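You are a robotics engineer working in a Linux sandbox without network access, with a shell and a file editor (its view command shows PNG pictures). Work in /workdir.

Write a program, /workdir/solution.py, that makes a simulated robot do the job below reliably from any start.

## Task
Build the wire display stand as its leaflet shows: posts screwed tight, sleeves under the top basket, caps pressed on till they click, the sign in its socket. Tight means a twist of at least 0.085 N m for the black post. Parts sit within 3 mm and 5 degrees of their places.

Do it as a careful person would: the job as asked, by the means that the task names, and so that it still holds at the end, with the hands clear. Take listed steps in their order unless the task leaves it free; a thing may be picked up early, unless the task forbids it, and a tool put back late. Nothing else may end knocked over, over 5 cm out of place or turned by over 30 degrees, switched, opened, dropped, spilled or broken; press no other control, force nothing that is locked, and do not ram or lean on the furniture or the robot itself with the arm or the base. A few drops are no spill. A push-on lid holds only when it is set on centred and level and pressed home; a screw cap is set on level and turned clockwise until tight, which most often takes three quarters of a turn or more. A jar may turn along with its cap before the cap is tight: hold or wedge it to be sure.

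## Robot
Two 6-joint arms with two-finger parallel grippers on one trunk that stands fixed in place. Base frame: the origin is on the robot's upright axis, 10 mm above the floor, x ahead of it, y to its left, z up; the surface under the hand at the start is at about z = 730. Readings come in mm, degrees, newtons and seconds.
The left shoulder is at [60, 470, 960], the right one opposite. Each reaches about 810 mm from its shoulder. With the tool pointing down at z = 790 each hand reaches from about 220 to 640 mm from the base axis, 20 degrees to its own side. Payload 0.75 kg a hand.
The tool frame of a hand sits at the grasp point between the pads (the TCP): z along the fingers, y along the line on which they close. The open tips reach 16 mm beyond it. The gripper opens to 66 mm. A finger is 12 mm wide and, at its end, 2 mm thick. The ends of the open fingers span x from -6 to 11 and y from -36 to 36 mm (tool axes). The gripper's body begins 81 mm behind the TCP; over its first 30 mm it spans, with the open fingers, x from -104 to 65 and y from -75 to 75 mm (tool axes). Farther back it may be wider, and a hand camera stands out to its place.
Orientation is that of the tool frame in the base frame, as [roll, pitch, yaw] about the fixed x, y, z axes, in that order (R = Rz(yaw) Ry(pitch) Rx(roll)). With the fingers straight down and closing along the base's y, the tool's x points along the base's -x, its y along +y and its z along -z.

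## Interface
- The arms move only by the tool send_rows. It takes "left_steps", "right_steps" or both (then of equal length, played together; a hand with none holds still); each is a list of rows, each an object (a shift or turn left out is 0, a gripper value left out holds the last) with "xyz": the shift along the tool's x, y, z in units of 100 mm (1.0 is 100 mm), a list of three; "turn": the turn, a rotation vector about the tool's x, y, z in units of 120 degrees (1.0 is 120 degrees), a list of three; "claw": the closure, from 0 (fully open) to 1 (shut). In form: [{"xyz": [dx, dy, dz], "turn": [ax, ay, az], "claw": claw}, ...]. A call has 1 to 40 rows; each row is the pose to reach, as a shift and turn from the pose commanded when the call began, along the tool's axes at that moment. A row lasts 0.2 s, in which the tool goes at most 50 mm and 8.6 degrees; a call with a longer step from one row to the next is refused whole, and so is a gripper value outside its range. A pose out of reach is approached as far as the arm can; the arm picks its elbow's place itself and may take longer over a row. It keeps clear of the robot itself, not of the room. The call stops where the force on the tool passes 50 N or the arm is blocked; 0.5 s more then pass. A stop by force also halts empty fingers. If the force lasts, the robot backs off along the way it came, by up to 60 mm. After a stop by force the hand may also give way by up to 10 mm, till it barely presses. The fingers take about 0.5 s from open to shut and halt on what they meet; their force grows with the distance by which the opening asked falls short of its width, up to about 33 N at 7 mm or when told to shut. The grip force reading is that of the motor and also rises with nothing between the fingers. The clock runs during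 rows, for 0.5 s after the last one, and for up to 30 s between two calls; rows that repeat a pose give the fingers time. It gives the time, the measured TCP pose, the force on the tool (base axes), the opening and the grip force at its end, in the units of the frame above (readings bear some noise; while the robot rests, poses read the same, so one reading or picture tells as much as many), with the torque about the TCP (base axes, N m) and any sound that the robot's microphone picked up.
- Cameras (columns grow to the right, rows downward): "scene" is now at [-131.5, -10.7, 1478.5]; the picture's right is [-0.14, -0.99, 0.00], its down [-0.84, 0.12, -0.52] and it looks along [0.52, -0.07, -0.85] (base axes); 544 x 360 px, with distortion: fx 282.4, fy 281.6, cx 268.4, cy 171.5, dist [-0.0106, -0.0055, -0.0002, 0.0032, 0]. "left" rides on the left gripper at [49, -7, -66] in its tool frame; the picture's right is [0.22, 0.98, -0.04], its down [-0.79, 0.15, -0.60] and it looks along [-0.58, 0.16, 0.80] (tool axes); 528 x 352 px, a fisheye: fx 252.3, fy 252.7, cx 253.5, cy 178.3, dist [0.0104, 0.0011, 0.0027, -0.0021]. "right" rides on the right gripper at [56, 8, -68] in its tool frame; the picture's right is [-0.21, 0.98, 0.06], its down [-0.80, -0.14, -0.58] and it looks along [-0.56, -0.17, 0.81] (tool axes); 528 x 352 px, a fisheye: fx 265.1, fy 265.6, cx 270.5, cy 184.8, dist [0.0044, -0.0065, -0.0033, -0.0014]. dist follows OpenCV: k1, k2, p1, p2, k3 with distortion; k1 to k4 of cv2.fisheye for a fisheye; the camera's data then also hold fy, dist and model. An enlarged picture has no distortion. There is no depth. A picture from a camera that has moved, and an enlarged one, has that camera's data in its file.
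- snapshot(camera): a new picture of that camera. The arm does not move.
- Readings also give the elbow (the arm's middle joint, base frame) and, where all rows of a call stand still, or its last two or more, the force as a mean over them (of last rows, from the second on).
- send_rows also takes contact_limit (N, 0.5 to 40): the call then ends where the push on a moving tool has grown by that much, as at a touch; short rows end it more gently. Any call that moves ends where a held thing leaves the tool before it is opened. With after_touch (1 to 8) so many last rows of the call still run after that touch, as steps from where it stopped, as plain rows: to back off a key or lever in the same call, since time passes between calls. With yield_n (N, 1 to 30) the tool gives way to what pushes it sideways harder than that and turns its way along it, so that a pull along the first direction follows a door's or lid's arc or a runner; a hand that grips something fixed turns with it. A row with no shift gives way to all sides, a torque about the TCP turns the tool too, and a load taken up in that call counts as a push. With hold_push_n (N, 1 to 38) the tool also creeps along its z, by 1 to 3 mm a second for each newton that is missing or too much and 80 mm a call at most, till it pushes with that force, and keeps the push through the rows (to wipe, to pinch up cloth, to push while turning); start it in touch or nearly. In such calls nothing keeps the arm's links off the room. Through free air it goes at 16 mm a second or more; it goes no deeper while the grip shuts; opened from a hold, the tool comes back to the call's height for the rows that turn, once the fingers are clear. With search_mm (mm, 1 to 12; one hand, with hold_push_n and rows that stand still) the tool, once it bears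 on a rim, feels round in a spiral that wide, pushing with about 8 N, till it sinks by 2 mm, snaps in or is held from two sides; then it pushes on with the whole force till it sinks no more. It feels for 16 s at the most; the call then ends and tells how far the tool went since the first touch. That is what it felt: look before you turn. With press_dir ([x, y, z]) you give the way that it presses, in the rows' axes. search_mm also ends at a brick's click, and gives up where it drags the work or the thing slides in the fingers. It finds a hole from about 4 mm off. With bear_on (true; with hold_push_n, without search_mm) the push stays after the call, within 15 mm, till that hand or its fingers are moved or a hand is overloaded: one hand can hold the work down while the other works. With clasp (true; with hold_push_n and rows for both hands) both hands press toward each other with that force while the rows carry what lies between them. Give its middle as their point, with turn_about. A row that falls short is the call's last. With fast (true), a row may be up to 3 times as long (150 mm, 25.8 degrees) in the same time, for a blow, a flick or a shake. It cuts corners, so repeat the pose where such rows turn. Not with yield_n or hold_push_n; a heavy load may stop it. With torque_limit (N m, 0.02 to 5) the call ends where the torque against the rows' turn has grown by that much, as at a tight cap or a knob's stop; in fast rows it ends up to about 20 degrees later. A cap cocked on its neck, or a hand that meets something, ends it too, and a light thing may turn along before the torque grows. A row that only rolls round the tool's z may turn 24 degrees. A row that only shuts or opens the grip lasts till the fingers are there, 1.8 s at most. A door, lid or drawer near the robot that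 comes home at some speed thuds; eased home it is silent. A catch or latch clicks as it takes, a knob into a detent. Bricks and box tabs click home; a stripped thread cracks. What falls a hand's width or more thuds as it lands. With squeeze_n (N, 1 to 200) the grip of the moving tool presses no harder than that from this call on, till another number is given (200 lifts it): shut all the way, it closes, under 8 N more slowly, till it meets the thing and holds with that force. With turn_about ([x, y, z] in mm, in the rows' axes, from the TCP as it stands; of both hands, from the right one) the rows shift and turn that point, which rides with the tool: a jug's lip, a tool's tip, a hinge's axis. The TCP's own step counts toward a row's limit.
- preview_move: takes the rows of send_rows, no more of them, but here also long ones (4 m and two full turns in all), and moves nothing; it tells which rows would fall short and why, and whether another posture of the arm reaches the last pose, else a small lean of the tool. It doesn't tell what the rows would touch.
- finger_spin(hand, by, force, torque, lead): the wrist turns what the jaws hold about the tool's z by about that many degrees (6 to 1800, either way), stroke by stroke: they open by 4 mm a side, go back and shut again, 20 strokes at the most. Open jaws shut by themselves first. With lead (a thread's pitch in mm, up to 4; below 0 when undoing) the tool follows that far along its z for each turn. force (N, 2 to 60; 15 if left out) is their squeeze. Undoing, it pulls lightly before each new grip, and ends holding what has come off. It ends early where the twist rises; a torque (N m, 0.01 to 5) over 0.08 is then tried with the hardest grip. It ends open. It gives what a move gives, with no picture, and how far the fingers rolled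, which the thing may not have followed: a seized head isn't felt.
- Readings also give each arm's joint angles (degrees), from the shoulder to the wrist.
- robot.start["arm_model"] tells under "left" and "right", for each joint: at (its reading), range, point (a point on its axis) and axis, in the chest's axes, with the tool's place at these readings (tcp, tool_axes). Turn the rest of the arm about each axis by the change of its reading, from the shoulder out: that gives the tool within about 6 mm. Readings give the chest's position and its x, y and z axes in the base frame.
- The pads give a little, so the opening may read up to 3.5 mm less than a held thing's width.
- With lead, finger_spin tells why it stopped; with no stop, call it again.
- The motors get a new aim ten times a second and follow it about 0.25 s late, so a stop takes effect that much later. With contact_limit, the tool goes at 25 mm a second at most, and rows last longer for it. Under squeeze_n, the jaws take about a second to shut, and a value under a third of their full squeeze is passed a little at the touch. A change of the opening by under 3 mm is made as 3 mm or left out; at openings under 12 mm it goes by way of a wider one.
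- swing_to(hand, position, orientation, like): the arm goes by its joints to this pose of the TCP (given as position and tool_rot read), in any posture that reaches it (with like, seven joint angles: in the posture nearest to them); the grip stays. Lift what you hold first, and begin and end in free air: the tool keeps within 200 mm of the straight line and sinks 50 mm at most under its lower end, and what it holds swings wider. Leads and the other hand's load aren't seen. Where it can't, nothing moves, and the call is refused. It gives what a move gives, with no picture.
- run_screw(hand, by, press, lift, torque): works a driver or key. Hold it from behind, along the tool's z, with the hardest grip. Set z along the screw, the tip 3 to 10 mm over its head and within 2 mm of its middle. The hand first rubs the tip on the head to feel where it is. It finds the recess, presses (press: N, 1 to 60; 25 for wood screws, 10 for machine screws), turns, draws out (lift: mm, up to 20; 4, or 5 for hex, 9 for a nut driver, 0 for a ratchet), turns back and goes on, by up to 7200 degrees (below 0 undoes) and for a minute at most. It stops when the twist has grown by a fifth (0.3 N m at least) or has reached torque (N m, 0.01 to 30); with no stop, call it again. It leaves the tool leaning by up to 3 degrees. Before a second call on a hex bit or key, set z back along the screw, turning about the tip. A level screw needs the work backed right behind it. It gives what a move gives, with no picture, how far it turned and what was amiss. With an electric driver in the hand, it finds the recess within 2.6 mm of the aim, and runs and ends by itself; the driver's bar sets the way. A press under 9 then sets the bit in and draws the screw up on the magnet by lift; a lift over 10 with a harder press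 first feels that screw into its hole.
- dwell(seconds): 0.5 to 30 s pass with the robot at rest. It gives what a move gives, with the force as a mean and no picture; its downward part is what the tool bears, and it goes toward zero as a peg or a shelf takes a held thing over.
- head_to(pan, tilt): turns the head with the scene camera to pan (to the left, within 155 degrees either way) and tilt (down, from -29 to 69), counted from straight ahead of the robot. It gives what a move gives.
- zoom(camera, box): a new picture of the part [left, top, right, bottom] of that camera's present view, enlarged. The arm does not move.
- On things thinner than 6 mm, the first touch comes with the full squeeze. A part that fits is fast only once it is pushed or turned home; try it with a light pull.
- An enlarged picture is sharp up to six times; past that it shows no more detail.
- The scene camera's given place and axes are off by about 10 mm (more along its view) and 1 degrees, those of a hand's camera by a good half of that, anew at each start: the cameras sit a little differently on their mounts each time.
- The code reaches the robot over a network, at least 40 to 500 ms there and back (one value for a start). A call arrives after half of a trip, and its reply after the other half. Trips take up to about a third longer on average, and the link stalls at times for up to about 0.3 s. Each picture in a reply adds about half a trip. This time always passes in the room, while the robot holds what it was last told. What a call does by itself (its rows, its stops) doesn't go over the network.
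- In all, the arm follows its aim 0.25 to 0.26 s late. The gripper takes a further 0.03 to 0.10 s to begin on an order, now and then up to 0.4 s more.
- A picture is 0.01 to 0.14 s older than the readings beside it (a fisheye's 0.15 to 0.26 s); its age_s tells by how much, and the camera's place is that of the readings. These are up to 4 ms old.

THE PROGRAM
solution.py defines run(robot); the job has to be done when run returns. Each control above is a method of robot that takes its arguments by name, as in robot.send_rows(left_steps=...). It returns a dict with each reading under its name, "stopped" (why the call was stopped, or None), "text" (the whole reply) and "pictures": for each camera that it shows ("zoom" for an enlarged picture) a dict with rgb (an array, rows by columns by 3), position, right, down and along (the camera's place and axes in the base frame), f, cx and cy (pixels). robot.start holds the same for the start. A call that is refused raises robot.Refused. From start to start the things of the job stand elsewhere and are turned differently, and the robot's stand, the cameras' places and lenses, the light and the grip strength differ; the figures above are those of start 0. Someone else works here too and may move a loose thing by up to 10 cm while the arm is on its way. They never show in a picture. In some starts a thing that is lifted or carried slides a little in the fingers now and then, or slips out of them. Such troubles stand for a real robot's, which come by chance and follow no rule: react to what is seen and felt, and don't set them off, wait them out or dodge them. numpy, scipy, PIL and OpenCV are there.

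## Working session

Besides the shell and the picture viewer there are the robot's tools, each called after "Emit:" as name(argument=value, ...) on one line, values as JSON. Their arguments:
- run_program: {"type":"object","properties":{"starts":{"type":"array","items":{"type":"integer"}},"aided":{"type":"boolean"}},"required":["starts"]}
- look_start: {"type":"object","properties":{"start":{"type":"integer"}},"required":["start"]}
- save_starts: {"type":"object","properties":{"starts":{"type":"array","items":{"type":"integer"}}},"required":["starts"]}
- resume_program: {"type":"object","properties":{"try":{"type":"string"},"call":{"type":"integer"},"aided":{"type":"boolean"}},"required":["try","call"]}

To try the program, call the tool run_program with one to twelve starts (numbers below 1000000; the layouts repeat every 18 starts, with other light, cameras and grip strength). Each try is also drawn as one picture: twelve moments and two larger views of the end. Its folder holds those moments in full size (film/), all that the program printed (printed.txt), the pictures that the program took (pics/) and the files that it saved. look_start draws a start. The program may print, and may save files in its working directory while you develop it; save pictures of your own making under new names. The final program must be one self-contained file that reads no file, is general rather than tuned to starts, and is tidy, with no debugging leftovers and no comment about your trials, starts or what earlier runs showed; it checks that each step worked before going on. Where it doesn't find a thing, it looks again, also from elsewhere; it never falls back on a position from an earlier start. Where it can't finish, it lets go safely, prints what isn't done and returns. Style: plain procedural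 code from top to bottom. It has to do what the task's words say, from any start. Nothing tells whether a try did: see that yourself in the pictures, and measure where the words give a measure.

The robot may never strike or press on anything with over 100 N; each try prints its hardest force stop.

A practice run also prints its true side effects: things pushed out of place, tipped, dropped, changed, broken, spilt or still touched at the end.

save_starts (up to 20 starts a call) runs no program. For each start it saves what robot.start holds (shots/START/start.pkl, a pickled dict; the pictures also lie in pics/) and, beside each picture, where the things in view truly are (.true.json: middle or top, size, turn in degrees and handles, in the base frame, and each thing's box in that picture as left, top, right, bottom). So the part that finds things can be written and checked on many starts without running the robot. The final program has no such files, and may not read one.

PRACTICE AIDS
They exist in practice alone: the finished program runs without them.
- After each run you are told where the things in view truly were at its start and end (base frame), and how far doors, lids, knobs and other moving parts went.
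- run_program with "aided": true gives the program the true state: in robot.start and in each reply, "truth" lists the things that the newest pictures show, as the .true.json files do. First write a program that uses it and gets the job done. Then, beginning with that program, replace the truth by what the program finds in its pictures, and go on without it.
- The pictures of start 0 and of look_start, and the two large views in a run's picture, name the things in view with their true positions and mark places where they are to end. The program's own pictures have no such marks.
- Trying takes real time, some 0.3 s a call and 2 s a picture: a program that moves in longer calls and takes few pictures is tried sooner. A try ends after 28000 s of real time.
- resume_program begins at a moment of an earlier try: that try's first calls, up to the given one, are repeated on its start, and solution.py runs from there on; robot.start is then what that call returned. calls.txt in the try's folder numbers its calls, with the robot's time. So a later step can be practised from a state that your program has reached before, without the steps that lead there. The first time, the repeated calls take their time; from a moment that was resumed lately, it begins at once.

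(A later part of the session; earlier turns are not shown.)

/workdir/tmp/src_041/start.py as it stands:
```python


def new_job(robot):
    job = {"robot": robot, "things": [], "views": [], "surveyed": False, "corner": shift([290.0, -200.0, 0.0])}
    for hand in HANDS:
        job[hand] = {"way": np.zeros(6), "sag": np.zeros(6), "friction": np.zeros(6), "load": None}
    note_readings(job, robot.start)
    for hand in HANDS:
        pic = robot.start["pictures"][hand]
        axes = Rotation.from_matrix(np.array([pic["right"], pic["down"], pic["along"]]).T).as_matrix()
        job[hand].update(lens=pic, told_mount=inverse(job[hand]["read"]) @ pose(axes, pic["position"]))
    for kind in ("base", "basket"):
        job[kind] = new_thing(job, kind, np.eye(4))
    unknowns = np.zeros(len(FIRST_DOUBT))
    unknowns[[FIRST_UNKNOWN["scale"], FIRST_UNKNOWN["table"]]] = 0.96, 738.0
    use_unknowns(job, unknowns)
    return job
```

```bash
cd /workdir && cat src/plan.py src/start.py
```

```text
# ---------------------------------------------------------------- planning how to take and set down things

OPENING = {"post": 34.0, "sleeve": 38.0, "cap": 35.0, "sign": 22.0, "base": 32.0, "basket": 18.0}
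LIFT = {"post": 42.0, "sleeve": 26.0, "cap": 22.0, "sign": 30.0, "base": 34.0, "basket": 36.0}
GRASP_HEIGHT = {"post": POST_LENGTH - 13, "sleeve": 17.5, "cap": 9.0, "sign": SIGN_TOP - 13, "base": STUD_FOOT - 5.5, "basket": 21.7}
PAD_DEPTH = {"post": 6.0, "sleeve": 8.5, "cap": 10.5, "sign": 5.0, "base": 10.5, "basket": -1.0}
ENTRY = {"post": STUD_TOP - STUD_FOOT, "sleeve": POST_LENGTH - RING_TOP, "basket": POST_LENGTH - RING_TOP - FLANGE,
         "cap": 9.0, "sign": 17.8}
LOOK_GAP = 18.0
RELAY_COST = 5.0
PASSING_COST = 3.0


def seat(job, kind, corner=0, base=None):
    """Where a part sits in the finished stand."""
    shelf = UP * (STUD_FOOT + RING_TOP + FLANGE)
    place = {"post": CORNERS[corner] + UP * STUD_FOOT, "sleeve": CORNERS[corner] + UP * (STUD_FOOT + RING_TOP),
             "cap": CORNERS[corner] + UP * (STUD_FOOT + POST_LENGTH - ENTRY["cap"]),
             "basket": shelf, "sign": shelf + SOCKET - UP * ENTRY["sign"]}
    if kind == "sign" and job["basket"]["state"] == "fitted":
        base = job["basket"]["pose"] @ shift(-shelf * job["scale"])
    return (job["work"] if base is None else base) @ shift(place[kind] * job["scale"])


def later_obstacles(job, kind, ignore=(), corner=None):
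    """What will stand in the way when a part of this kind goes on, but for the post at the given corner."""
    frames = [("base", job["work"])] + [("post", seat(job, "post", k)) for k in range(4) if k != corner and kind != "post"]
    if kind == "basket":
        frames += [("sleeve", seat(job, "sleeve", k)) for k in range(4)]
    else:
        frames.append(("basket", seat(job, "basket") if kind in ("cap", "sign") else job["work"] @ job["parking"]))
    gone = things_of(job, "base", "basket") + [thing for thing in job["things"] if kind != "post"
                                               and (thing["kind"] == "post" or thing["state"] == "fitted")]
    return obstacles(job, gone + list(ignore)) + [one for kind, frame in frames for one in thing_prisms(job, kind, frame)]


def pads_of(kind):
    return np.array([2.5, 0.0, PAD_DEPTH[kind]])


def holds_of(job, kind):
    """The poses that a thing may have in the tool's frame, and how awkward each is."""
    if kind in ROUND:
        ways = grid((0,), (0,), (0,), np.arange(-60, 61, 4))
    elif kind == "sign":
        ways = grid((0, -19, 19, -38, 38), (0,), (0,), np.arange(-56, 57, 4))
    elif kind == "base":
        ways = np.vstack([grid((x,), (y,), np.arange(0, 360, 15), np.arange(-48, 49, 6)) for x, y, _ in CORNERS])
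    else:
        ways = np.vstack([grid(xs, (y,), headings, np.arange(-52, 53, 4))
                          for xs, y, headings in (((-110, 110), 0, (90, 270)), ((0,), -60, (0, 180)))])
    x, _, heading, tilt = ways.T
    tools = pose(tool_rot(heading, tilt), np.insert(ways[:, :2], 2, GRASP_HEIGHT[kind], axis=1) * job["scale"])
    holds = shift(pads_of(kind)) @ inverse(tools)
    return holds, (kind == "sign") * (x / 25) ** 2 + (kind == "base") * np.maximum(holds[:, 0, 3] / 60 + 0.7, 0) ** 2


def twins_of(kind, step=5):
    """The turns that leave a thing as it was."""
    return pose(rot_z(np.arange(0, 360, step if kind in ROUND else 180 if kind == "sign" else 360)))


def posture_cost(q):
    """How badly a posture suits fine work: a low shoulder, a stretched elbow, a straight wrist, a rolled forearm or hand."""
    return (np.maximum(q[..., 1] - 60, 0) ** 2 / 60 + np.maximum(45 - q[..., 2], 0) ** 2 / 300
            + np.maximum(30 - np.abs(q[..., 4]), 0) ** 2 / 150 + (q[..., 3] / 55) ** 2 + (q[..., 5] / 170) ** 2)


def stance_costs(job, hand, kind, frames, holds, lift, prisms, least_gap=2.5):
    """Cost of taking or leaving a thing at these poses in these holds; infinite where the arm cannot get there and up again."""
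    tools = frames @ inverse(holds)
    costs = np.full(tools.shape[:-2], np.inf)
    tilt = 180 - tilt_of(tools)
    good = (tilt < 62) & (length(apply(tools, -HAND_LENGTH * UP) - SHOULDER[hand]) < length(UPPER_ARM) + FOREARM)
    q = joints_for(hand, np.stack([tools[good], shift(lift * UP) @ tools[good]], 1))
    reached = (np.ptp(q, axis=1).max(-1, initial=0) < 50) & (q[:, 0, 1] - job[hand]["errors"][1] < JOINT_HIGH[1] + 1)
    good[good], q = reached, q[reached]
    balls = arm_balls(hand, q, hand_balls(job, hand, OPENING[kind]))
    gap = ball_gaps(balls, [one for one in prisms if one[-1] > job["table"] + BOARD_TOP + 1]).min((1, 2), initial=100)
    over_table = (balls[:, 0, :, 2] - balls[:, 0, :, 3] + np.where(balls[:, 0, :, 3] < 8, 100, -2)) - job["table"]
    gap = np.minimum(gap, over_table.min(-1, initial=100)) - least_gap
    spare = SHOULDER_STRENGTH - gravity_torques(hand, q[:, 0], WEIGHT[kind], np.broadcast_to(holds, tools.shape)[good][:, :3, 3])[:, 1]
    strain = 3 * np.maximum(1 - spare, 0) ** 2
    sight = np.insert(np.linspace(job[hand]["mount"][:3, 3], pads_of(kind), 10)[1:7], 3, 7.0, axis=1)
    strain += 1.5 * (ball_gaps(placed_balls(tools[good], sight), prisms).min(-1, initial=100) < 0)
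    costs[good] = np.where(gap > 0, posture_cost(q).max(-1, initial=0) + strain + 60 / (np.abs(gap) + 4) ** 2, np.inf)
    return costs + (tilt / 45) ** 2 + (tilt / 48) ** 4


def lift_of(job, kind, frames):
    """How far a thing has to go straight up from these poses to be free."""
    height = np.min(frames[..., 2, 3]) - job["table"]
    if kind == "basket" and height > 25 and np.min(length(frames[..., :2, 3] - job["work"][:2, 3])) < 60:
        return (STUD_FOOT + POST_LENGTH) * job["scale"] + LOOK_GAP - height
    return ENTRY[kind] + LOOK_GAP if height > 45 else LIFT[kind]


def hold_costs(job, hand, kind, frames, prisms, step=5):
    """For each twin of a thing at these poses and each hold on it, the cost of taking or leaving it there."""
    holds, awkward = holds_of(job, kind)
    if kind in ROUND and np.min(frames[..., 2, 3]) > job["table"] + 45:
        awkward = np.maximum(holds[:, 0, 2] + 0.25, 0) ** 2 * 6
    twins = frames[..., None, None, :, :] @ twins_of(kind, step)[:, None]
    return stance_costs(job, hand, kind, twins, holds, lift_of(job, kind, frames), prisms) + awkward


def least_costs(job, kind, frames, prisms, step=5):
    """For each hand and each hold, the least cost of taking or leaving a thing at these poses."""
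    return np.array([hold_costs(job, hand, kind, frames, prisms, step).min(-2) for hand in HANDS])


def seat_costs(job, kind, corner=None):
    return least_costs(job, kind, seat(job, kind, corner or 0), later_obstacles(job, kind, (), corner))


def plan_passing(job, kind, giver, holds, onward, prisms):
    """For each of the giver's holds, the cost of handing a thing over in the air, and both tools' poses."""
    taker = OTHER[giver]
    onward = onward[HANDS.index(taker)]
    x, y, z, yaw = grid((270, 340, 410), (-80, 0, 80), (130, 240, 310), np.arange(0, 360, 15)).T
    frames = pose(rot_z(yaw), np.stack([x, y, z + job["table"]], -1))
    frames = frames[ball_gaps(placed_balls(frames, thing_balls(job, kind)), prisms).min(-1) > 25]
    giving = stance_costs(job, giver, kind, frames[:, None], holds, LIFT[kind], prisms, 15.0)
    givers = placed_balls(inverse(holds), hand_balls(job, giver, OPENING[kind]))[:, :, None]
    best = [(np.inf, None, None)] * len(holds)
    for hold in np.flatnonzero(np.isfinite(onward))[::2]:
        for tool in twins_of(kind) @ inverse(holds_of(job, kind)[0][hold]):
            takers = np.vstack(placed_balls(shift(np.outer((-1, 0, 1), LIFT[kind] * UP)) @ tool, hand_balls(job, taker, OPENING[kind])))
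            gap = (length(givers[..., :3] - takers[:, :3]) - givers[..., 3] - takers[:, 3]).min((1, 2))
            if gap.max() > 8:
                costs = giving + stance_costs(job, taker, kind, frames, inverse(tool), LIFT[kind], prisms, 15.0)[:, None]
                total = np.where(gap > 8, costs.min(0) / 2 + onward[hold] + PASSING_COST + 200 / gap ** 2, np.inf)
                best = [old if old[0] <= cost else (cost, frame @ inverse(given), frame @ tool)
                        for old, cost, frame, given in zip(best, total, frames[costs.argmin(0)], holds)]
    return best


def plan_fetch(job, thing, onward, prisms, may_pass=False):
    """The cheapest way to get a thing in hand, given the onward cost of each hand and hold."""
    kind, plans = thing["kind"], []
    holds = holds_of(job, kind)[0]
    first = [hold_costs(job, hand, kind, thing["pose"], prisms) for hand in HANDS]
    for passing in range(1 + may_pass):
        for side, hand in enumerate(HANDS):
            costs = first[side] + onward[side]
            if passing and first[side].min() + 2 * PASSING_COST + onward[1 - side].min() < min(plan["cost"] for plan in plans):
                some = np.isfinite(first[side].min(0))
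                costs[:, some] = first[side][:, some] + [way[0] for way in plan_passing(job, kind, hand, holds[some], onward, prisms)]
            twin, hold = np.unravel_index(np.argmin(costs + variety(job, costs.shape)), costs.shape)
            plans.append({"cost": costs.min(), "hand": hand, "hold": (side, hold),
                          "tool": thing["pose"] @ twins_of(kind)[twin] @ inverse(holds[hold])})
    return min(plans, key=lambda plan: plan["cost"])


def off_board(job, points):
    """How far points lie outside the outline of the board."""
    return (np.abs(apply(inverse(job["board"]["pose"]), points)[..., :2]) - job["board"]["boxes"][0][1]).max(-1)


def table_spots(job, kind, places, prisms):
    """Poses (from x, y, yaw) in which a thing stands firm on the table, or a small one on the board, and the room round each."""
    frames = pose(rot_z(places[:, 2]), np.insert(places[:, :2], 2, job["table"], axis=1))
    if kind in ROUND:
        outside = off_board(job, frames[:, :3, 3])
        frames = (shift(np.outer(outside < 0, BOARD_TOP * UP)) @ frames)[(outside > 17) | (outside < -14)]
        prisms = [one for one in prisms if one[-1] > job["table"] + BOARD_TOP + 1]
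    feet = apply(inverse(job["corner"]) @ frames, CORNERS * job["scale"] * (kind not in ROUND))
    room = ball_gaps(placed_balls(frames, thing_balls(job, kind)), [one for one in prisms if one[-1] > job["table"] + 1])
    return frames, np.minimum(room.min(-1), feet[..., :2].min((1, 2)) - 6)


def plan_relay(job, thing, onward, reserved=()):
    """The cheapest way to bring a small part to a spot on the table from where it can go on."""
    kind = thing["kind"]
    now, later = obstacles(job, [thing]), later_obstacles(job, kind, [thing])
    first = least_costs(job, kind, thing["pose"], now)
    spots, room = table_spots(job, kind, grid(np.arange(290, 700, 14), np.arange(-400, 460, 14), (0,)), now + later + list(reserved))
    spots, costs = spots[room > 8], 250 / room[room > 8] ** 2
    crowded = np.maximum(40 - ball_gaps(np.insert(spots[:, :3, 3] + 130 * UP, 3, 60, axis=1), now + later), 0) / 30
    far = np.array([np.maximum(length(spots[:, :2, 3] - SHOULDER[hand][:2]) - 580, 0) ** 2 / 9000 for hand in HANDS])
    rough = costs + crowded + sum((far + np.minimum(leg.min(1), 50)[:, None]).min(0) for leg in (first, onward))
    order = np.argsort(rough - 0.5 * np.random.default_rng(0).gumbel(size=len(rough)))
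    best = {"cost": np.inf}
    for some in np.array_split(order[:120], 4):
        if len(some) and best["cost"] > RELAY_COST + first.min():
            leaving = least_costs(job, kind, spots[some], later, 20) + onward[:, None]
            total = least_costs(job, kind, spots[some], now, 20) + (costs[some] + leaving.min((0, 2)))[:, None]
            plan = plan_fetch(job, thing, total.min(1), now)
            best = min(best, dict(plan, spot=spots[some[total.argmin(1)[plan["hold"]]]]), key=lambda plan: plan["cost"])
    return best


def plan_parking(job):
    """The cheapest way to lay the basket across the base, such that it can later be lifted out and set on the posts."""
    basket = job["basket"]
    turn, y = grid((-90, 90), (0, -10, -20)).T
    parkings = pose(rot_z(turn), np.outer(y, [0, 1, 0]) + UP * (SHELF_HEIGHT + 23.5) * job["scale"])
    now, spots = obstacles(job, [basket]), job["base"]["pose"] @ parkings
    leaving = least_costs(job, "basket", job["work"] @ parkings, later_obstacles(job, "basket")) + seat_costs(job, "basket")[:, None]
    total = least_costs(job, "basket", spots, now) + leaving.min((0, 2))[:, None]
    plan = plan_fetch(job, basket, total.min(1), now)
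    return dict(plan, spot=spots[total.argmin(1)[plan["hold"]]])


def tugged(job, frames, corners, ways):
    """The poses that the base passes when a corner is drawn along a way: it turns such that its feet slide least."""
    feet, turns, path = CORNERS * job["scale"], np.linspace(-0.6, 0.6, 61), [frames]
    step = ways / 12
    for _ in range(12):
        hitch = (path[-1] @ shift(feet[corners]))[:, :3, 3]
        swirl = np.radians(np.cross(UP, apply(path[-1], feet) - hitch[:, None]))
        turn = turns[length(unit(step)[:, None] + turns[:, None, None, None] * swirl).sum(-1).argmin(0)]
        path.append(pose(rot_z(turn * length(step)), hitch + step) @ shift(-hitch) @ path[-1])
    return np.stack(path, 1)


def off_work_place(job, frames):
    return length(apply(frames, CORNERS) - apply(job["work"], CORNERS)).max(-1)


def base_walks(job, prisms, first_costs):
    """Ways to walk the base to its work place, corner by corner, the best first: cost, corners, and the poses of each go."""
    feet = CORNERS * job["scale"]
    balls = np.vstack([thing_balls(job, "base"), placed_balls(job["parking"], thing_balls(job, "basket"))])
    balls, prisms = balls[length(balls[:, :2]) > 90], [one for one in prisms if one[-1] > job["table"] + 1]
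    walks, whole = [(0.0, [], [job["base"]["pose"][None]])], []
    for go in range(6):
        which, corner, share, aside = grid(range(len(walks)), range(4), (0.25, 0.4, 0.55, 0.7, 0.85, 1.0), (-24, -12, 0, 12, 24)).T
        which, corner = which.astype(int), corner.astype(int)
        starts = np.array([walk[2][-1][-1] for walk in walks])[which]
        hitch = (starts @ shift(feet[corner]))[:, :3, 3]
        ways = (rot_z(aside) @ (apply(job["work"], feet)[corner] - hitch)[..., None])[..., 0] * share[:, None] * [1, 1, 0]
        paths = tugged(job, starts, corner, ways)
        room = np.minimum(ball_gaps(placed_balls(paths[:, ::3], balls), prisms).min(-1),
                          apply(inverse(job["corner"]) @ paths[:, ::3], feet)[..., 0].min(-1) - 4)
        room = np.maximum(room[:, 1:] + np.maximum(5 - room[:, :1], 0), 1e-3).min(1)
        reach = np.min([length(hitch[:, :2] - SHOULDER[hand][:2]) for hand in HANDS], axis=0)
        costs = (np.array([walk[0] for walk in walks])[which] + 1 + ((3 + length(ways) / 12) / room) ** 2
                 + (wrap(yaw_of(paths[:, -1]) - yaw_of(starts)) / 40) ** 2
                 + (np.maximum(reach - 560, 0) ** 2 / 3000 if go else first_costs[corner]))
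        missing = off_work_place(job, paths[:, -1])
        order = np.argsort(costs + np.sqrt(missing) / 3)
        order = order[np.sort(np.unique(((which * 4 + corner) * 100 + share * 20)[order], return_index=True)[1])]
        longer = [(costs[k], walks[which[k]][1] + [corner[k]], walks[which[k]][2] + [paths[k]]) for k in order[:24]]
        whole += [(cost + (missing[k] / 5) ** 2, corners, goes[1:]) for (cost, corners, goes), k in zip(longer, order)]
        walks = [walk for walk in longer if walk[0] + 1 < min(one[0] for one in whole)][:16]
        if not walks:
            break
    return sorted(whole, key=lambda walk: walk[0])


def plan_slide(job, prisms):
    """The next go of the base's walk, with the basket on it: the hand, its hold and the path; and the poses of the whole walk."""
    start = job["base"]["pose"]
    holds, awkward = holds_of(job, "base")
    first = least_costs(job, "base", start, prisms + thing_prisms(job, "basket", start @ job["parking"])).reshape(2, 4, -1)
    plans = []
    for cost, corners, goes in base_walks(job, prisms, first.min((0, 2)) / 2)[:12]:
        for hand, costs in zip(HANDS, first[:, corners[0]]):
            some = corners[0] * len(costs) + np.argsort(costs)[:80]
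            later = [stance_costs(job, hand, "base", frame, holds[some], LIFT["base"], prisms + thing_prisms(job, "basket", frame @ job["parking"]))
                     for frame in goes[0][3::3]]
            along = inverse(start @ inverse(holds[some]))[:, 1, :3] @ unit(pose_gap(goes[0][-1], start, CORNERS[corners[0]])[:3])
            total = cost + (np.sort(costs)[:80] + np.max(later, axis=0) + awkward[some]) / 2 - 0.5 * along ** 2
            hold = holds[some[np.argmin(total + variety(job, len(total)))]]
            plans.append({"cost": total.min(), "hand": hand, "tool": start @ inverse(hold), "path": goes[0], "walk": np.vstack(goes)})
    return min(plans, key=lambda plan: plan["cost"])


def upright_over(hand, frames):
    """The tool's pose with the fingers pointing down the z axis of these frames, at their origin."""
    return frames @ pose(tool_rot(bearing(hand, frames[..., :3, 3]) - yaw_of(frames), 0.0))


def upright_costs(job, base):
    """For each hand and each corner, the cost of standing upright over the post."""
    tops = np.stack([seat(job, "cap", corner, base) @ shift(28 * UP) for corner in range(4)])
    return np.nan_to_num([posture_cost(joints_for(hand, upright_over(hand, tops))) for hand in HANDS], nan=np.inf)


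def choose_work_place(job):
    """Settle on the pose for the base at which all the parts are best put on. Tells whether there is one."""
    sign = things_of(job, "sign")[0]
    fixed = obstacles(job, things_of(job, "base", "basket", "sleeve", "cap"))
    frames, room = table_spots(job, "base", grid(np.arange(330, 520, 6), np.arange(-280, 260, 6), np.arange(-115, -64, 5)), fixed)
    frames, room = frames[room > 6], room[room > 6]
    costs = upright_costs(job, frames).min(0).sum(0) + ((yaw_of(frames) + 90) / 25) ** 2 + 150 / room ** 2
    from_left = length(apply(frames, CORNERS * job["scale"])[..., :2] - SHOULDER["left"][:2])
    costs += np.sum(np.maximum(from_left - 640, 0) ** 2, axis=1) / 5000 + (frames[:, 1, 3] / 110) ** 2
    for part in things_of(job, "sleeve", "cap"):
        costs += 0.4 * np.all(np.abs(apply(inverse(frames), part["pose"][:3, 3])[:, :2]) < [135, 85], axis=1)
    choices = [(np.inf, None, None)]
    while costs.min(initial=np.inf) + 9 < min(choice[0] for choice in choices) and len(choices) < 30:
        job["work"], cost = frames[costs.argmin()], costs.min()
        costs[length(apply(frames, CORNERS) - apply(job["work"], CORNERS)).max(-1) < 16] = np.inf
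        onward = seat_costs(job, "sign")
        cost += min(plan_fetch(job, sign, onward, later_obstacles(job, "sign", job["things"]))["cost"], onward.min() + 10 * PASSING_COST)
        if cost + 9 < min(choice[0] for choice in choices):
            parking = plan_parking(job)
            job["parking"] = inverse(job["base"]["pose"]) @ parking["spot"]
            choices.append((cost + parking["cost"] / 4 + plan_slide(job, fixed)["cost"], job["work"], job["parking"]))
    cost, job["work"], job["parking"] = min(choices, key=lambda choice: choice[0])
    return cost < np.inf


def pairings(job, kind, corners):
    """Share out the loose parts of a kind among the corners: part, corner, and the cost of carrying it straight there."""
    parts = in_state(things_of(job, kind), "loose")
    if len(parts) < len(corners):
        raise Trouble("a %s is missing" % kind)
    first = np.array([least_costs(job, kind, part["pose"], later_obstacles(job, kind, [part])) for part in parts])
    costs = (first[:, None] + [seat_costs(job, kind, corner) for corner in corners]).min((2, 3))
    return [(parts[i], corners[j], costs[i, j]) for i, j in zip(*linear_sum_assignment(np.minimum(costs, 2 * RELAY_COST)))]


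# ---------------------------------------------------------------- the whole job

ATTEMPTS = 6
STEPS = [("find how the arms and cameras stand", calibrate, ()), ("find the parts", survey, ()),
         ("choose the work place", make_room, ()), ("lay the basket aside", park_basket, ()),
         ("free the parts behind the sign", uncover_parts, ()), ("bring the base to the work place", slide_base, ()),
         ("lay out the small parts", lay_out_parts, ())]
STEPS += [("fit %s %d" % (kind, count + 1) if kind in ROUND else "fit the " + kind, fit_part, (kind, corner))
          for kind in ("post", "sleeve", "basket", "cap", "sign") for count, corner in enumerate(CORNER_ORDER[:WANTED.get(kind, 1)])]


def new_job(robot):
    """All that is known of the arms and the things. A thing is lost, loose, held, parked, placed, seated or fitted."""
    kinds = ["base", "basket"] + [kind for kind, count in WANTED.items() for _ in range(count)]
    things = [{"kind": kind, "pose": np.eye(4), "state": "lost" if kind in WANTED else "loose", "doubt": doubt_of(0.3, 1.0)}
              for kind in kinds]
    job = {"robot": robot, "things": things, "base": things[0], "basket": things[1], "at hand": things[0], "fixtures": [],
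           "views": [], "surveyed": False, "begun": False, "corner": shift([290.0, -200.0, 0.0]),
           "attempt": 0, "chance": np.random.default_rng(4), "unsure": []}
    for hand in HANDS:
        job[hand] = {"way": np.zeros(6), "sag": np.zeros(6), "friction": np.zeros(6), "load": None, "asked": FULL_OPENING}
    note_readings(job, robot.start)
    for hand in HANDS:
        pic = robot.start["pictures"][hand]
        axes = Rotation.from_matrix(np.array([pic["right"], pic["down"], pic["along"]]).T).as_matrix()
        job[hand].update(lens=pic, told_mount=inverse(job[hand]["read"]) @ pose(axes, pic["position"]), aim=job[hand]["q"])
    unknowns = np.zeros(len(FIRST_DOUBT))
    unknowns[[FIRST_UNKNOWN["scale"], FIRST_UNKNOWN["table"]]] = 0.96, 738.0
    use_unknowns(job, unknowns)
    return job


def succeeds(job, action, *details):
    """Do something, and say what went wrong if it cannot be done."""
    try:
        action(job, *details)
        return True
    except (Trouble, job["robot"].Refused, ValueError) as trouble:
        print("Setback: %s." % trouble)
        trace(job)  #dev
        return False


def carry_out(job, steps):
    """Take the steps in turn, each again after a setback. Returns those that are left undone."""
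    for number, (text, step, details) in enumerate(steps):
        for attempt in range(ATTEMPTS):
            job["attempt"] = attempt
            if (not attempt or succeeds(job, recover)) and succeeds(job, step, *details):
                mark(job, NAMES[[one[0] for one in STEPS].index(text)])  #dev
                break
        else:
            succeeds(job, draw_back)
            succeeds(job, empty_hands)
            return steps[number:]
    return []


def run(robot):
    job = new_job(robot)
    undone = carry_out(job, STEPS)
    for _ in range(3):
        if succeeds(job, draw_back):
            break
    for doubt in job["unsure"]:
        print("Not sure: %s." % doubt)
    print("Not done: %s." % "; ".join(text for text, _, _ in undone) if undone else "The stand is built.")
```

```bash
cd /workdir && sed -n 1,290p src/skills.py
```

```text
# ---------------------------------------------------------------- measuring things close to the hands

def set_pose(job, thing, frame):
    """Note a thing's new pose; the parts that are on the base go along with it."""
    if thing is job["base"]:
        for part in job["things"]:
            if part["state"] in ("parked", "placed", "seated", "fitted") and part is not thing:
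                part["pose"] = frame @ inverse(thing["pose"]) @ part["pose"]
        if thing["state"] == "fitted":
            job["work"] = frame
    thing["pose"] = frame


def unsettle(thing, degrees, millimetres, about=None):
    """Allow for a thing having turned and shifted a little, in its own axes or in the given ones."""
    thing["doubt"] = thing["doubt"] + doubt_of(degrees, millimetres, np.eye(4) if about is None else inverse(about) @ thing["pose"])


def is_good(fit):
    return fit["share"] > 0.42 and fit["count"] > 20


def fits_of(job, pics, thing):
    """Fit a thing to each picture. If one of them shows it badly, see whether it has slipped or been pushed."""
    tries = []
    if thing["state"] == "held":
        about, levels = thing["pose"] @ inverse(thing["held"]), ((0.7, 0.6), (4.0, 3.0), ((3, 14, 3), (8, 1, 8)))
    else:
        about, levels = pics[0]["tool"], ((0.08, 0.5), (0.8, 2.5))
    for degrees, millimetres in levels:
        unsettle(thing, degrees, millimetres, about)
        if tries and thing["kind"] in WANTED and thing["state"] != "held":
            unsettle(thing, 8.0 if thing["kind"] in ("sleeve", "cap") else 2.0, 1.0)
        fits = [measure(job, pic, thing, thing["doubt"] + (j > 0) * doubt_of(0.25, 1.2, inverse(pic["pose"]) @ thing["pose"]))
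                for j, pic in enumerate(pics)]
        tries.append((sum(fit["share"] for fit in fits) - 0.12 * len(tries), fits, thing["doubt"]))
        if all(fit["share"] > 0.95 - 0.2 * len(tries) or not fit["count"] for fit in fits) and any(map(is_good, fits)):
            break
    _, fits, thing["doubt"] = max(tries, key=lambda one: one[0])
    return fits


def observe(job, pics, things):
    """Fit things to pictures; all cameras but the first may be a little off. Tells which things were seen."""
    cameras = [np.linalg.inv(doubt_of(0.25, 1.2)) * (1 if j else 1e4) for j in range(len(pics))]
    fits = [fits_of(job, pics, thing) for thing in things]
    normal = block_diag(*[np.linalg.inv(thing["doubt"]) for thing in things], *cameras)
    pull, seen = np.zeros(len(normal)), np.zeros(len(things), bool)
    for j, pic in enumerate(pics):
        for i, thing in enumerate(things):
            frame, fit = inverse(pic["pose"]) @ thing["pose"], fits[i][j]
            change = inverse(thing["pose"]) @ fit["pose"]
            note(job, "  fit", pic["n"], thing["kind"], fit["share"], int(fit["count"]), vector_of(change[:3, :3]), change[:3, 3])  #dev
            if is_good(fit):
                slopes = np.zeros((6, len(normal)))
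                slopes[:, 6 * i:][:, :6], slopes[:, 6 * (len(things) + j):][:, :6] = np.eye(6), -motion_in(frame)
                depth = np.append(ORIGIN, inverse(frame)[:3, 3]) * (0.015 if thing["kind"] in ("sleeve", "cap") else 0.004)
                told = np.linalg.inv(4 * np.linalg.inv(fit["told"] + 1e-4 * np.eye(6)) + doubt_of(0.03, 0.1) + np.outer(depth, depth))
                normal += slopes.T @ told @ slopes
                error = np.append(vector_of(change[:3, :3]), change[:3, 3])
                pull += slopes.T @ told @ error
                seen[i] |= fit["sure"]
    doubt = np.linalg.inv(normal)
    frames = [thing["pose"] @ pose(rot_of(step[:3]), step[3:]) for thing, step in zip(things, (doubt @ pull).reshape(-1, 6))]
    for thing, frame in zip(things, frames):
        set_pose(job, thing, frame)
    for i, thing in enumerate(things):
        thing.update(pose=frames[i] if seen[i] else thing["pose"], doubt=doubt[6 * i:, 6 * i:][:6, :6])
        for hand in HANDS:
            if job[hand]["load"] is thing:
                thing["held"] = inverse(true_tool(job, hand)) @ thing["pose"]
    return seen


def carried(job, hand):
    """What a hand holds, with its pose brought up to date."""
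    thing = job[hand]["load"]
    if thing:
        thing["pose"] = true_tool(job, hand) @ thing["held"]
    return thing


def look(job, hands, things, points):
    """Measure things in new pictures, enlarged round the given points."""
    pics = [take_picture(job, hand, points) for hand in hands]
    for hand in HANDS:
        carried(job, hand)
    return observe(job, pics, things)


def close_distances(points):
    return np.array([130, 170, 220, 300]) + length(np.ptp(points, axis=0)) / 3


def inspect(job, hand, things):
    """Turn a hand's camera on some things and measure them. Tells whether all were seen."""
    points = np.vstack([outer_points(job, thing) for thing in things])
    set_grip(job, hand, FULL_OPENING)
    face(job, hand, points.mean(0), close_distances(points), things=things)
    return look(job, [hand], things, points).all()


def around(frame, *half):
    return apply(frame, grid(*[(-size, size) for size in half]))


# ---------------------------------------------------------------- taking things and setting them down

THICKNESS = {"post": 15.9, "sleeve": 21.2, "cap": 21.6, "sign": 4.0, "base": 15.6, "basket": 3.6}


def is_gripping(job, hand, kind):
    return job[hand]["width"] > max(THICKNESS[kind] * job["scale"] - 4, 1.0)


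def check_grip(job, hand):
    kind = job[hand]["load"]["kind"]
    if not is_gripping(job, hand, kind):
        raise Trouble("the %s has slipped from the %s hand" % (kind, hand))


def slide_to(job, hand, tool, step=5.0):
    if not glide(job, hand, tool, step):
        raise Trouble("the %s hand was stopped" % hand)


def pose_above(job, hand, tool, least):
    """The tool's pose lifted as far as is easy, and at least by the given height if the arm can."""
    tools = shift(np.outer(least + np.array([30, 20, 10, 0, -5, -10]), UP)) @ tool
    q = joints_for(hand, tools)
    if np.isnan(q).all():
        raise Trouble("the %s hand cannot reach far enough" % hand)
    easy = (q[:, 2] > 30) & (clearance(job, hand, q, hand_balls(job, hand), obstacles(job)) > 6)
    return tools[np.argmax((easy | (np.arange(6) > 2)) & ~np.isnan(q[:, 0]))]


def come_above(job, hand, tool, least):
    travel(job, hand, joints_for(hand, pose_above(job, hand, tool, least)))


def rise(job, hand, least):
    """Lift a hand straight up from its work, leaning it a little if it must."""
    tool = true_tool(job, hand)
    try:
        goal = pose_above(job, hand, tool, least)
    except Trouble:
        goal = shift(least * UP) @ tool
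    slide_to(job, hand, goal, 6.0)


def close_in(job, hand, thing, tool, lift):
    """Bring open fingers down round a thing, looking on the way. Returns the tool's pose, fitted to the thing."""
    pads = pads_of(thing["kind"])
    spot, planned = apply(inverse(thing["pose"]) @ tool, pads), thing["pose"]
    any_turn_fits = thing["kind"] in ROUND and abs(planned[2, 2]) > 0.7
    come_above(job, hand, tool, lift)
    for height in (0.9 * LIFT[thing["kind"]], 0.0):
        if not look(job, [hand], [thing], outer_points(job, thing))[0] and not height and thing["kind"] != "sign":
            raise Trouble("the %s is not where it was" % thing["kind"])
        turn = rot_z(0.0 if any_turn_fits else pose_gap(thing["pose"], planned)[5])
        goal = pose(turn @ tool[:3, :3], apply(thing["pose"], spot)) @ shift(-pads)
        tips = apply(goal, grid((-3, 8), np.array([-0.5, 0.5]) * OPENING[thing["kind"]], (16,)))
        goal[2, 3] += max(np.max(job["table"] + BOARD_TOP * (off_board(job, tips) < -3) - tips[:, 2]) + 0.5, 0) * (not any_turn_fits)
        if height:
            slide_to(job, hand, shift(height * UP) @ goal)
    settle(job, hand, shift(0.85 * LIFT[thing["kind"]] * UP) @ goal, pads, 2.0, 5.0)
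    slide_to(job, hand, goal, 4.0)
    gap = settle(job, hand, goal, pads, 1.2)
    note(job, "close in", thing["kind"], gap)  #dev
    if length(gap * [1, 1, 0.7 if thing["kind"] in ("base", "post") else 1]) > 3.5:
        raise Trouble("the %s hand does not get round the %s" % (hand, thing["kind"]))
    return goal


def grip(job, hand, thing, goal):
    """Shut the fingers on a thing, and note how it should now lie between them."""
    pads = pads_of(thing["kind"])
    off = (apply(inverse(true_tool(job, hand)) @ goal, pads) - pads) * [1, 0, 1]
    if set_grip(job, hand, 0.0) > THICKNESS[thing["kind"]] * job["scale"] + 3 or not is_gripping(job, hand, thing["kind"]):
        raise Trouble("the %s hand does not get hold of the %s (%.1f mm)" % (hand, thing["kind"], job[hand]["width"]))
    held = shift(off - pads) @ inverse(goal) @ thing["pose"]
    axis, kept = (held[:3, 1], [0, 1, 0]) if thing["kind"] == "sign" else (held[:3, 2], [1, thing["kind"] not in ROUND, 1])
    squared = rot_of(np.degrees(np.cross(axis, unit(axis * kept))))
    thing.update(state="held", held=pose(squared, pads) @ held)
    thing["doubt"] = doubt_of((1.0, 2.0, 1.0), (1.2, 0.7, 1.2), shift(-pads) @ thing["held"])
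    job[hand]["load"] = thing
    note(job, "grip", hand, thing["kind"], job[hand]["width"], off)  #dev


def take_hold(job, hand, thing, tool):
    job["at hand"], thing["home"] = thing, thing["pose"]
    park(job, OTHER[hand])
    set_grip(job, hand, OPENING[thing["kind"]])
    unsettle(thing, (2.5, 2.5, 1.5) if thing["kind"] in WANTED else (0.5, 0.5, 1.0), (3, 3, 1.5))
    grip(job, hand, thing, close_in(job, hand, thing, tool, lift_of(job, thing["kind"], thing["pose"])))


def take(job, hand, thing, tool):
    lift = lift_of(job, thing["kind"], thing["pose"])
    take_hold(job, hand, thing, tool)
    rise(job, hand, lift)
    check_grip(job, hand)


def let_go(job, hand, state):
    thing = job[hand]["load"]
    set_pose(job, thing, true_tool(job, hand) @ thing["held"])
    thing["state"] = state
    job[hand]["load"] = None
    set_grip(job, hand, OPENING[thing["kind"]])


def pass_on(job, giver, onward):
    """Hand the load to the other hand."""
    taker, thing = OTHER[giver], job[giver]["load"]
    kind = thing["kind"]
    cost, giving, taking = plan_passing(job, kind, giver, thing["held"][None], onward, obstacles(job))[0]
    if cost == np.inf:
        raise Trouble("the %s cannot be handed over" % kind)
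    park(job, taker)
    set_grip(job, taker, OPENING[kind])
    travel(job, giver, joints_for(giver, giving))
    settle(job, giver, giving, within=2.0, height=2.0)
    check_grip(job, giver)
    thing["pose"] = giving @ thing["held"]
    unsettle(thing, 2.5, 2.0, giving)
    goal = close_in(job, taker, thing, taking, LIFT[kind])
    grip(job, taker, thing, goal)
    job[giver]["load"] = None
    set_grip(job, giver, OPENING[kind])
    slide_to(job, giver, shift(LIFT[kind] * UP) @ true_tool(job, giver))
    check_grip(job, taker)


def leaving_costs(job, hand, frames, lift, prisms):
    """The twins of these poses, and the cost of leaving the load at each as the hand holds it."""
    thing = job[hand]["load"]
    twins = (frames[..., None, :, :] @ twins_of(thing["kind"])).reshape(-1, 4, 4)
    return twins, stance_costs(job, hand, thing["kind"], twins, thing["held"], lift - 8, prisms, -3.0)


def stance_for(job, hand, frames, lift, prisms):
    """The twin of these poses in which the hand can best leave its load."""
    twins, costs = leaving_costs(job, hand, frames, lift, prisms)
    if costs.min(initial=np.inf) == np.inf:
        raise Trouble("the %s hand cannot set the %s down as it holds it" % (hand, job[hand]["load"]["kind"]))
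    return twins[np.argmin(costs + variety(job, len(costs)))]


def put(job, hand, spots):
    """Set the load down, the basket on the base and any other on the table, and see where it stands."""
    thing, base = job[hand]["load"], job["base"]
    kind = thing["kind"]
    park(job, OTHER[hand])
    look(job, [hand], [thing], outer_points(job, carried(job, hand)))
    place = inverse(base["pose"]) @ stance_for(job, hand, spots, LIFT[kind], obstacles(job))
    come_above(job, hand, base["pose"] @ place @ inverse(thing["held"]), LIFT[kind])
    check_grip(job, hand)
    things = [thing] + [base] * (kind == "basket")
    unsettle(base, (0.2, 0.2, 0.7), (2, 2, 1))
    if not look(job, [hand], things, outer_points(job, carried(job, hand)))[1:].all() and not job["attempt"]:
        raise Trouble("the base is not where it was")
    spot = base["pose"] @ place
    tool = spot @ inverse(thing["held"])
    slide_to(job, hand, shift(16 * UP) @ tool)
    settle(job, hand, shift(15 * UP) @ tool, within=2.0, height=4.0, tries=4)
    glide(job, hand, shift(-1.5 * UP) @ tool, 2.5, learn=False)
    let_go(job, hand, "parked" if kind == "basket" else "loose")
    thing.update(pose=spot, doubt=doubt_of((1.0, 1.0, 2.0), (3, 3, 1.5)))
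    rise(job, hand, LIFT[kind])
    if not look(job, [hand], [thing], outer_points(job, thing))[0] and kind != "sign":
        raise Trouble("the %s does not stand where it was put" % kind)


def empty_hands(job):
    """Put down what a hand still holds."""
    for hand in HANDS:
        thing = job[hand]["load"]
        if thing and thing["kind"] in ROUND:
            prisms = obstacles(job) + later_obstacles(job, thing["kind"])
            spots, room = table_spots(job, thing["kind"], grid(np.arange(320, 600, 28), np.arange(-400, 460, 28), (0,)), prisms)
            put(job, hand, spots[room > min(25, room.max() - 10)])
        elif thing:
            put(job, hand, job["base"]["pose"] @ job["parking"] if thing is job["basket"] else thing["home"])


def drag_by(job, thing, way):
    """Slide the board or the holder a little along the table, by a part that stands in it. Returns how far that part went."""
```

```bash
cd /workdir && sed -n 290,520p src/skills.py
```

```text
    """Slide the board or the holder a little along the table, by a part that stands in it. Returns how far that part went."""
    kind = thing["kind"]
    tools = thing["pose"] @ twins_of(kind)[:, None] @ inverse(holds_of(job, kind)[0])
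    costs = np.array([hold_costs(job, hand, kind, thing["pose"], obstacles(job, [thing]))
                      + hold_costs(job, hand, kind, shift(way) @ thing["pose"], obstacles(job, things_of(job, kind)))
                      - 12 * (tools[..., :3, 1] @ unit(way)) ** 2 for hand in HANDS])
    if costs.min() == np.inf:
        raise Trouble("no hand can push the %s aside" % kind)
    side, twin, hold = np.unravel_index(costs.argmin(), costs.shape)
    hand = HANDS[side]
    take_hold(job, hand, thing, tools[twin, hold])
    job[hand]["load"], thing["state"] = None, "loose"
    start = true_tool(job, hand)
    glide(job, hand, shift(way + UP) @ start, 3.0, learn=False)
    settle(job, hand, shift(way + UP) @ start, within=2.5, height=3.0, tries=2)
    went = pose_gap(true_tool(job, hand), start)[:3] * [1, 1, 0]
    thing["pose"] = shift(went) @ thing["pose"]
    set_grip(job, hand, OPENING[kind])
    rise(job, hand, LIFT[kind])
    return went


# ---------------------------------------------------------------- putting parts on the stand

PROBE = {"post": 6.0, "sleeve": 6.0, "cap": 5.0, "basket": 8.0, "sign": 5.0}
SEARCH_STEP = {"post": 0.7, "sleeve": 0.55, "cap": 0.5, "basket": 1.0, "sign": 0.3}
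LEVER = {"basket": 1.5, "sign": 0.15}
PROOF_TWIST = 0.095     # N m that a post has to stand; 0.085 are asked


def watch(job, hand, target, distances):
    """Bring a hand's camera to see the other hand's work from the side. Tells whether it found a place."""
    set_grip(job, hand, FULL_OPENING)
    q, cameras = viewpoints(job, hand, target, distances, (-60, -30, 0, 30, 60), 18.0, job["things"])
    if not len(q):
        return False
    worker = OTHER[hand]
    sight = np.linspace(target + 22 * unit(cameras - target), cameras, 24, axis=1)
    balls = placed_balls(true_tool(job, worker), hand_balls(job, worker, job[worker]["width"]))
    blocked = np.minimum((length(sight[:, :, None] - balls[:, :3]) - balls[:, 3]).min((1, 2)),
                         ball_gaps(np.insert(sight[:, 2:], 3, 0.0, axis=-1), obstacles(job)).min(-1))
    ways = unit(cameras - target)
    own_way = unit(apply(true_tool(job, worker) @ job[worker]["mount"], ORIGIN) - target)
    cost = (length(cameras - target) / 80 + np.maximum(14 - blocked, 0) / 4 + 2 * (ways @ own_way) ** 2
            + 6 * (ways[:, 2] - 0.6) ** 2 + posture_cost(q) / 4 + askance_cost(cameras, [carried(job, worker)]))
    travel(job, hand, q[np.argmin(cost + variety(job, len(q)))])
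    return True


def insert(job, hand, corner=0):
    """Lower the load onto its seat: at each rim line it up by sight, feel whether it sinks, and try close by till it does."""
    thing = job[hand]["load"]
    kind = thing["kind"]
    base, job["heard"] = job["basket" if kind == "sign" else "base"], ""
    rims = np.array([ENTRY[kind]] + [SLEEVE_TOP - FLANGE] * (kind == "basket")) * job["scale"]
    park(job, OTHER[hand])
    look(job, [hand], [thing], outer_points(job, carried(job, hand)))
    prisms = obstacles(job) if kind == "post" else later_obstacles(job, kind, (), corner if kind in ROUND else None)
    check_grip(job, hand)
    place = inverse(base["pose"]) @ stance_for(job, hand, seat(job, kind, corner), rims[0] + LOOK_GAP, prisms)

    def tool_at(height, aside=(0, 0)):
        return base["pose"] @ shift([*aside, height]) @ place @ inverse(thing["held"])

    def offset():
        return apply(inverse(base["pose"]) @ true_tool(job, hand) @ thing["held"], ORIGIN) - place[:3, 3]

    def see():
        size = {"basket": (120, 70, 25), "sign": (45, 10, 40), "post": (25, 25, 60)}.get(kind, (18, 18, 45))
        if not look(job, eyes, [thing, base], around(base["pose"] @ place @ shift(rims[0] * UP), *size)).all():
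            raise Trouble("the %s or the stand is not to be seen where it should be" % kind)

    def sinks(rim, aside):
        check_grip(job, hand)
        see()
        mouth = thing["held"][:3, 3]
        glide(job, hand, tool_at(rim + 3.5, aside), 3.0, mouth)
        if kind not in ROUND:
            see()
        settle(job, hand, tool_at(rim + 3, aside), mouth, 0.7 * SEARCH_STEP[kind], 1.2, 8, LEVER.get(kind, 0.0))
        before = offset() - rim * UP  #dev
        nudge(job, hand, pose_gap(tool_at(rim - PROBE[kind], aside), true_tool(job, hand), mouth), mouth, LEVER.get(kind, 0.0), False, 4)
        note(job, "probe", kind, attempt, before, offset() - rim * UP, job[hand]["force"])  #dev
        if offset()[2] < rim - 0.5 * PROBE[kind]:
            see()
            note(job, "seen", offset() - rim * UP, pose_gap(thing["pose"], base["pose"] @ place)[3:])  #dev
        return offset()[2] < rim - 0.5 * PROBE[kind] and length(offset()[:2]) < 5

    come_above(job, hand, tool_at(rims[0]), LOOK_GAP)
    distances = (260, 300, 340) if kind == "basket" else (130, 160, 200, 250, 300)
    eyes = [hand] + [OTHER[hand]] * watch(job, OTHER[hand], apply(base["pose"] @ place, rims[0] * UP), distances)
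    unsettle(base, (0.2, 0.2, 0.7), (2, 2, 1))
    see()
    glide(job, hand, tool_at(rims[0] + LOOK_GAP - 3), 3.0)
    for rim in rims:
        for attempt in range(16):
            aside = SEARCH_STEP[kind] * np.sqrt(max(attempt - 1, 0) * (1 + job["attempt"] % 2)) * rot_z(137.5 * attempt)[:2, 0]
            if sinks(rim, aside):
                break
            glide(job, hand, shift((rim + 10 - offset()[2]) * UP) @ true_tool(job, hand), 4.0, learn=False)
        else:
            raise Trouble("the %s does not go onto its seat" % kind)
    if kind not in ("post", "cap"):
        glide(job, hand, tool_at(-1, aside), 2.5, thing["held"][:3, 3], learn=False)
        note(job, "down", offset(), job[hand]["force"])  #dev
    let_go(job, hand, "placed")
    thing["corner"] = corner
    rise(job, hand, max(LIFT[kind] - 14, rims[0]) + 10)
    thing["doubt"] = doubt_of(1.5, (1.0, 1.0, 2.0))
    unsettle(base, (0.1, 0.1, 0.5), (1.5, 1.5, 0.5))
    see()
    note(job, "placed", kind, seat_error(job, thing))  #dev


def seat_error(job, thing):
    """How far a part stands beside and above its seat, and how far it leans."""
    frame = inverse(seat(job, thing["kind"], thing["corner"])) @ thing["pose"]
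    return np.array([length(frame[:2, 3]), frame[2, 3], tilt_of(frame)])


def sits_right(job, thing, proud=0.0):
    """Whether a part is seen on its seat, or no more above it than one that is not yet home."""
    beside, above, lean = seat_error(job, thing)
    return beside < 3.0 and -4.0 < above < proud + 3.0 and lean < 4.0


def nearer_hand(job, thing):
    """The empty hand whose shoulder is nearer to a thing; the other one is drawn back."""
    hand = min(HANDS, key=lambda hand: (bool(job[hand]["load"]), length(thing["pose"][:3, 3] - SHOULDER[hand])))
    park(job, OTHER[hand])
    return hand


def is_on_seat(job, thing, proud=0.0):
    """Whether a part sits right; where the last look says no, a closer one decides."""
    if sits_right(job, thing, proud):
        return True
    unsettle(thing, 1.0, 2.0)
    unsettle(job["base"], (0.2, 0.2, 0.7), (2, 2, 1))
    seen = inspect(job, nearer_hand(job, thing), [thing, job["base"]])
    note(job, "second look", thing["kind"], seen, seat_error(job, thing))  #dev
    return seen and sits_right(job, thing, proud)


def roll(job, hand, degrees, step, **options):
    """Turn the hand about its fingers, clockwise as it looks. Tells whether it went all the way."""
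    turns = np.linspace(0, SIDE[hand] * degrees, 1 + int(np.ceil(abs(degrees) / step + 1e-9)))[1:]
    return play(job, hand, job[hand]["aim"] + np.outer(turns, np.eye(6)[5]), **options)


def screw_in(job, post):
    """Turn a post down its stud, stroke by stroke, till it takes well over the twist that is asked."""
    hand, base = nearer_hand(job, post), job["base"]
    pads = UP * PAD_DEPTH["post"]

    def grasp():
        return upright_over(hand, seat(job, "post", post["corner"]) @ shift(UP * (GRASP_HEIGHT["post"] * job["scale"] + 2))) @ shift(-pads)

    set_grip(job, hand, 30.0)
    come_above(job, hand, grasp(), 30.0)
    down = False
    for stroke in range(12):
        unsettle(base, (0.1, 0.1, 1.0), (1.5, 1.5, 0.7), post["pose"])
        if not look(job, [hand], [base], outer_points(job, base))[0] and not stroke:
            raise Trouble("the stand is not where it was")
        if not stroke:
            settle(job, hand, shift(27 * UP) @ grasp(), pads, 2.5, 5.0)
            slide_to(job, hand, grasp(), 4.0)
        roll(job, hand, (-25 if down else -138) - SIDE[hand] * job[hand]["q"][5], 22.0)
        gap = settle(job, hand, pose(true_tool(job, hand)[:3, :3], grasp()[:3, 3]), within=1.0, height=2.0)
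        if length(gap) > 6 or not 0.7 < set_grip(job, hand, 0.0) / THICKNESS["post"] / job["scale"] < 1.15:
            raise Trouble("the post is not between the fingers")
        free = roll(job, hand, 50, 2.5, torque_limit=PROOF_TWIST) if down else roll(job, hand, 270, 6.9, torque_limit=0.08)
        twists = [job[hand]["torque"][2]]
        while not free and len(twists) < 6 and min(twists[-2:]) < 0.17:
            roll(job, hand, 2.5, 1.0)
            twists.append(job[hand]["torque"][2])
        note(job, "stroke", stroke, gap, free, job[hand]["q"][5], np.array(twists), pose_gap(grasp(), true_tool(job, hand))[:3])  #dev
        set_grip(job, hand, 28.0)
        if not free and (down or min(twists[-2:]) > 0.17):
            break
        down = not free
    else:
        raise Trouble("the post does not get tight")
    rise(job, hand, 30.0)
    unsettle(base, (0.1, 0.1, 2.5), (1.5, 1.5, 0.5), post["pose"])
    post.update(pose=seat(job, "post", post["corner"]) @ shift(UP), doubt=doubt_of(0.5, (1.5, 1.5, 2.0)))
    roll(job, hand, -SIDE[hand] * job[hand]["q"][5] + 0.1, 22.0)
    look(job, [hand], [post, base], around(post["pose"] @ shift(45 * UP), 30, 30, 100))
    note(job, "screwed", seat_error(job, post))  #dev


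def press_home(job, cap):
    """Press a cap with the shut fingertips, harder and harder, till it clicks."""
    hand, base = nearer_hand(job, cap), job["base"]
    tips = np.array([2.5, 0.0, 16.0])

    def tool_at(gap):
        upright = pose(base["pose"][:3, :3], apply(cap["pose"], UP * (CAP_TOP * job["scale"] + gap)))
        return upright_over(hand, upright) @ shift(-tips)

    set_grip(job, hand, OPENING["cap"])
    come_above(job, hand, tool_at(0), 14.0)
    unsettle(base, (0.1, 0.1, 0.5), (1.5, 1.5, 1.0))
    unsettle(cap, 0.5, 1.2)
    if not look(job, [hand], [cap, base], around(cap["pose"], 35, 35, 35))[0]:
        raise Trouble("the cap is not on its post")
    set_grip(job, hand, 0.0)
    slide_to(job, hand, tool_at(4), 3.0)
    settle(job, hand, tool_at(3), tips, 1.0)
    glide(job, hand, tool_at(-1), 1.5, tips, learn=False)
    touch, q = job[hand]["aim"], true_joints(job, hand)
    for force in (10, 16, 22, 28, 34, 40, 46, 52):
        job[hand]["push"] = force
        done = play(job, hand, np.linspace(job[hand]["aim"], command_for(job, hand, q, np.eye(6)[1]), 4)[1:])
        clicked = "snap" in job["heard"] or "click" in job["heard"]
        note(job, "press", force, pose_gap(true_tool(job, hand), tool_at(0), tips)[:3], job[hand]["force"], clicked)  #dev
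        if clicked or not done:
            break
    job[hand]["push"] = 0.0
    play(job, hand, np.linspace(job[hand]["aim"], touch, 6)[1:])
    rise(job, hand, 25.0)
    set_grip(job, hand, OPENING["cap"])
    cap.update(pose=seat(job, "cap", cap["corner"]) @ shift(UP), doubt=doubt_of(1.0, (1.5, 1.5, 3.0)))
    if not look(job, [hand], [cap, base], around(cap["pose"], 35, 35, 35))[0]:
        raise Trouble("the cap is not on its post")
    note(job, "pressed", seat_error(job, cap))  #dev
    if not clicked and job["attempt"] < 3:
        raise Trouble("the cap does not click")
    if not clicked:
        job["unsure"].append("a cap was pressed as hard as the arm can, but no click was heard")
```

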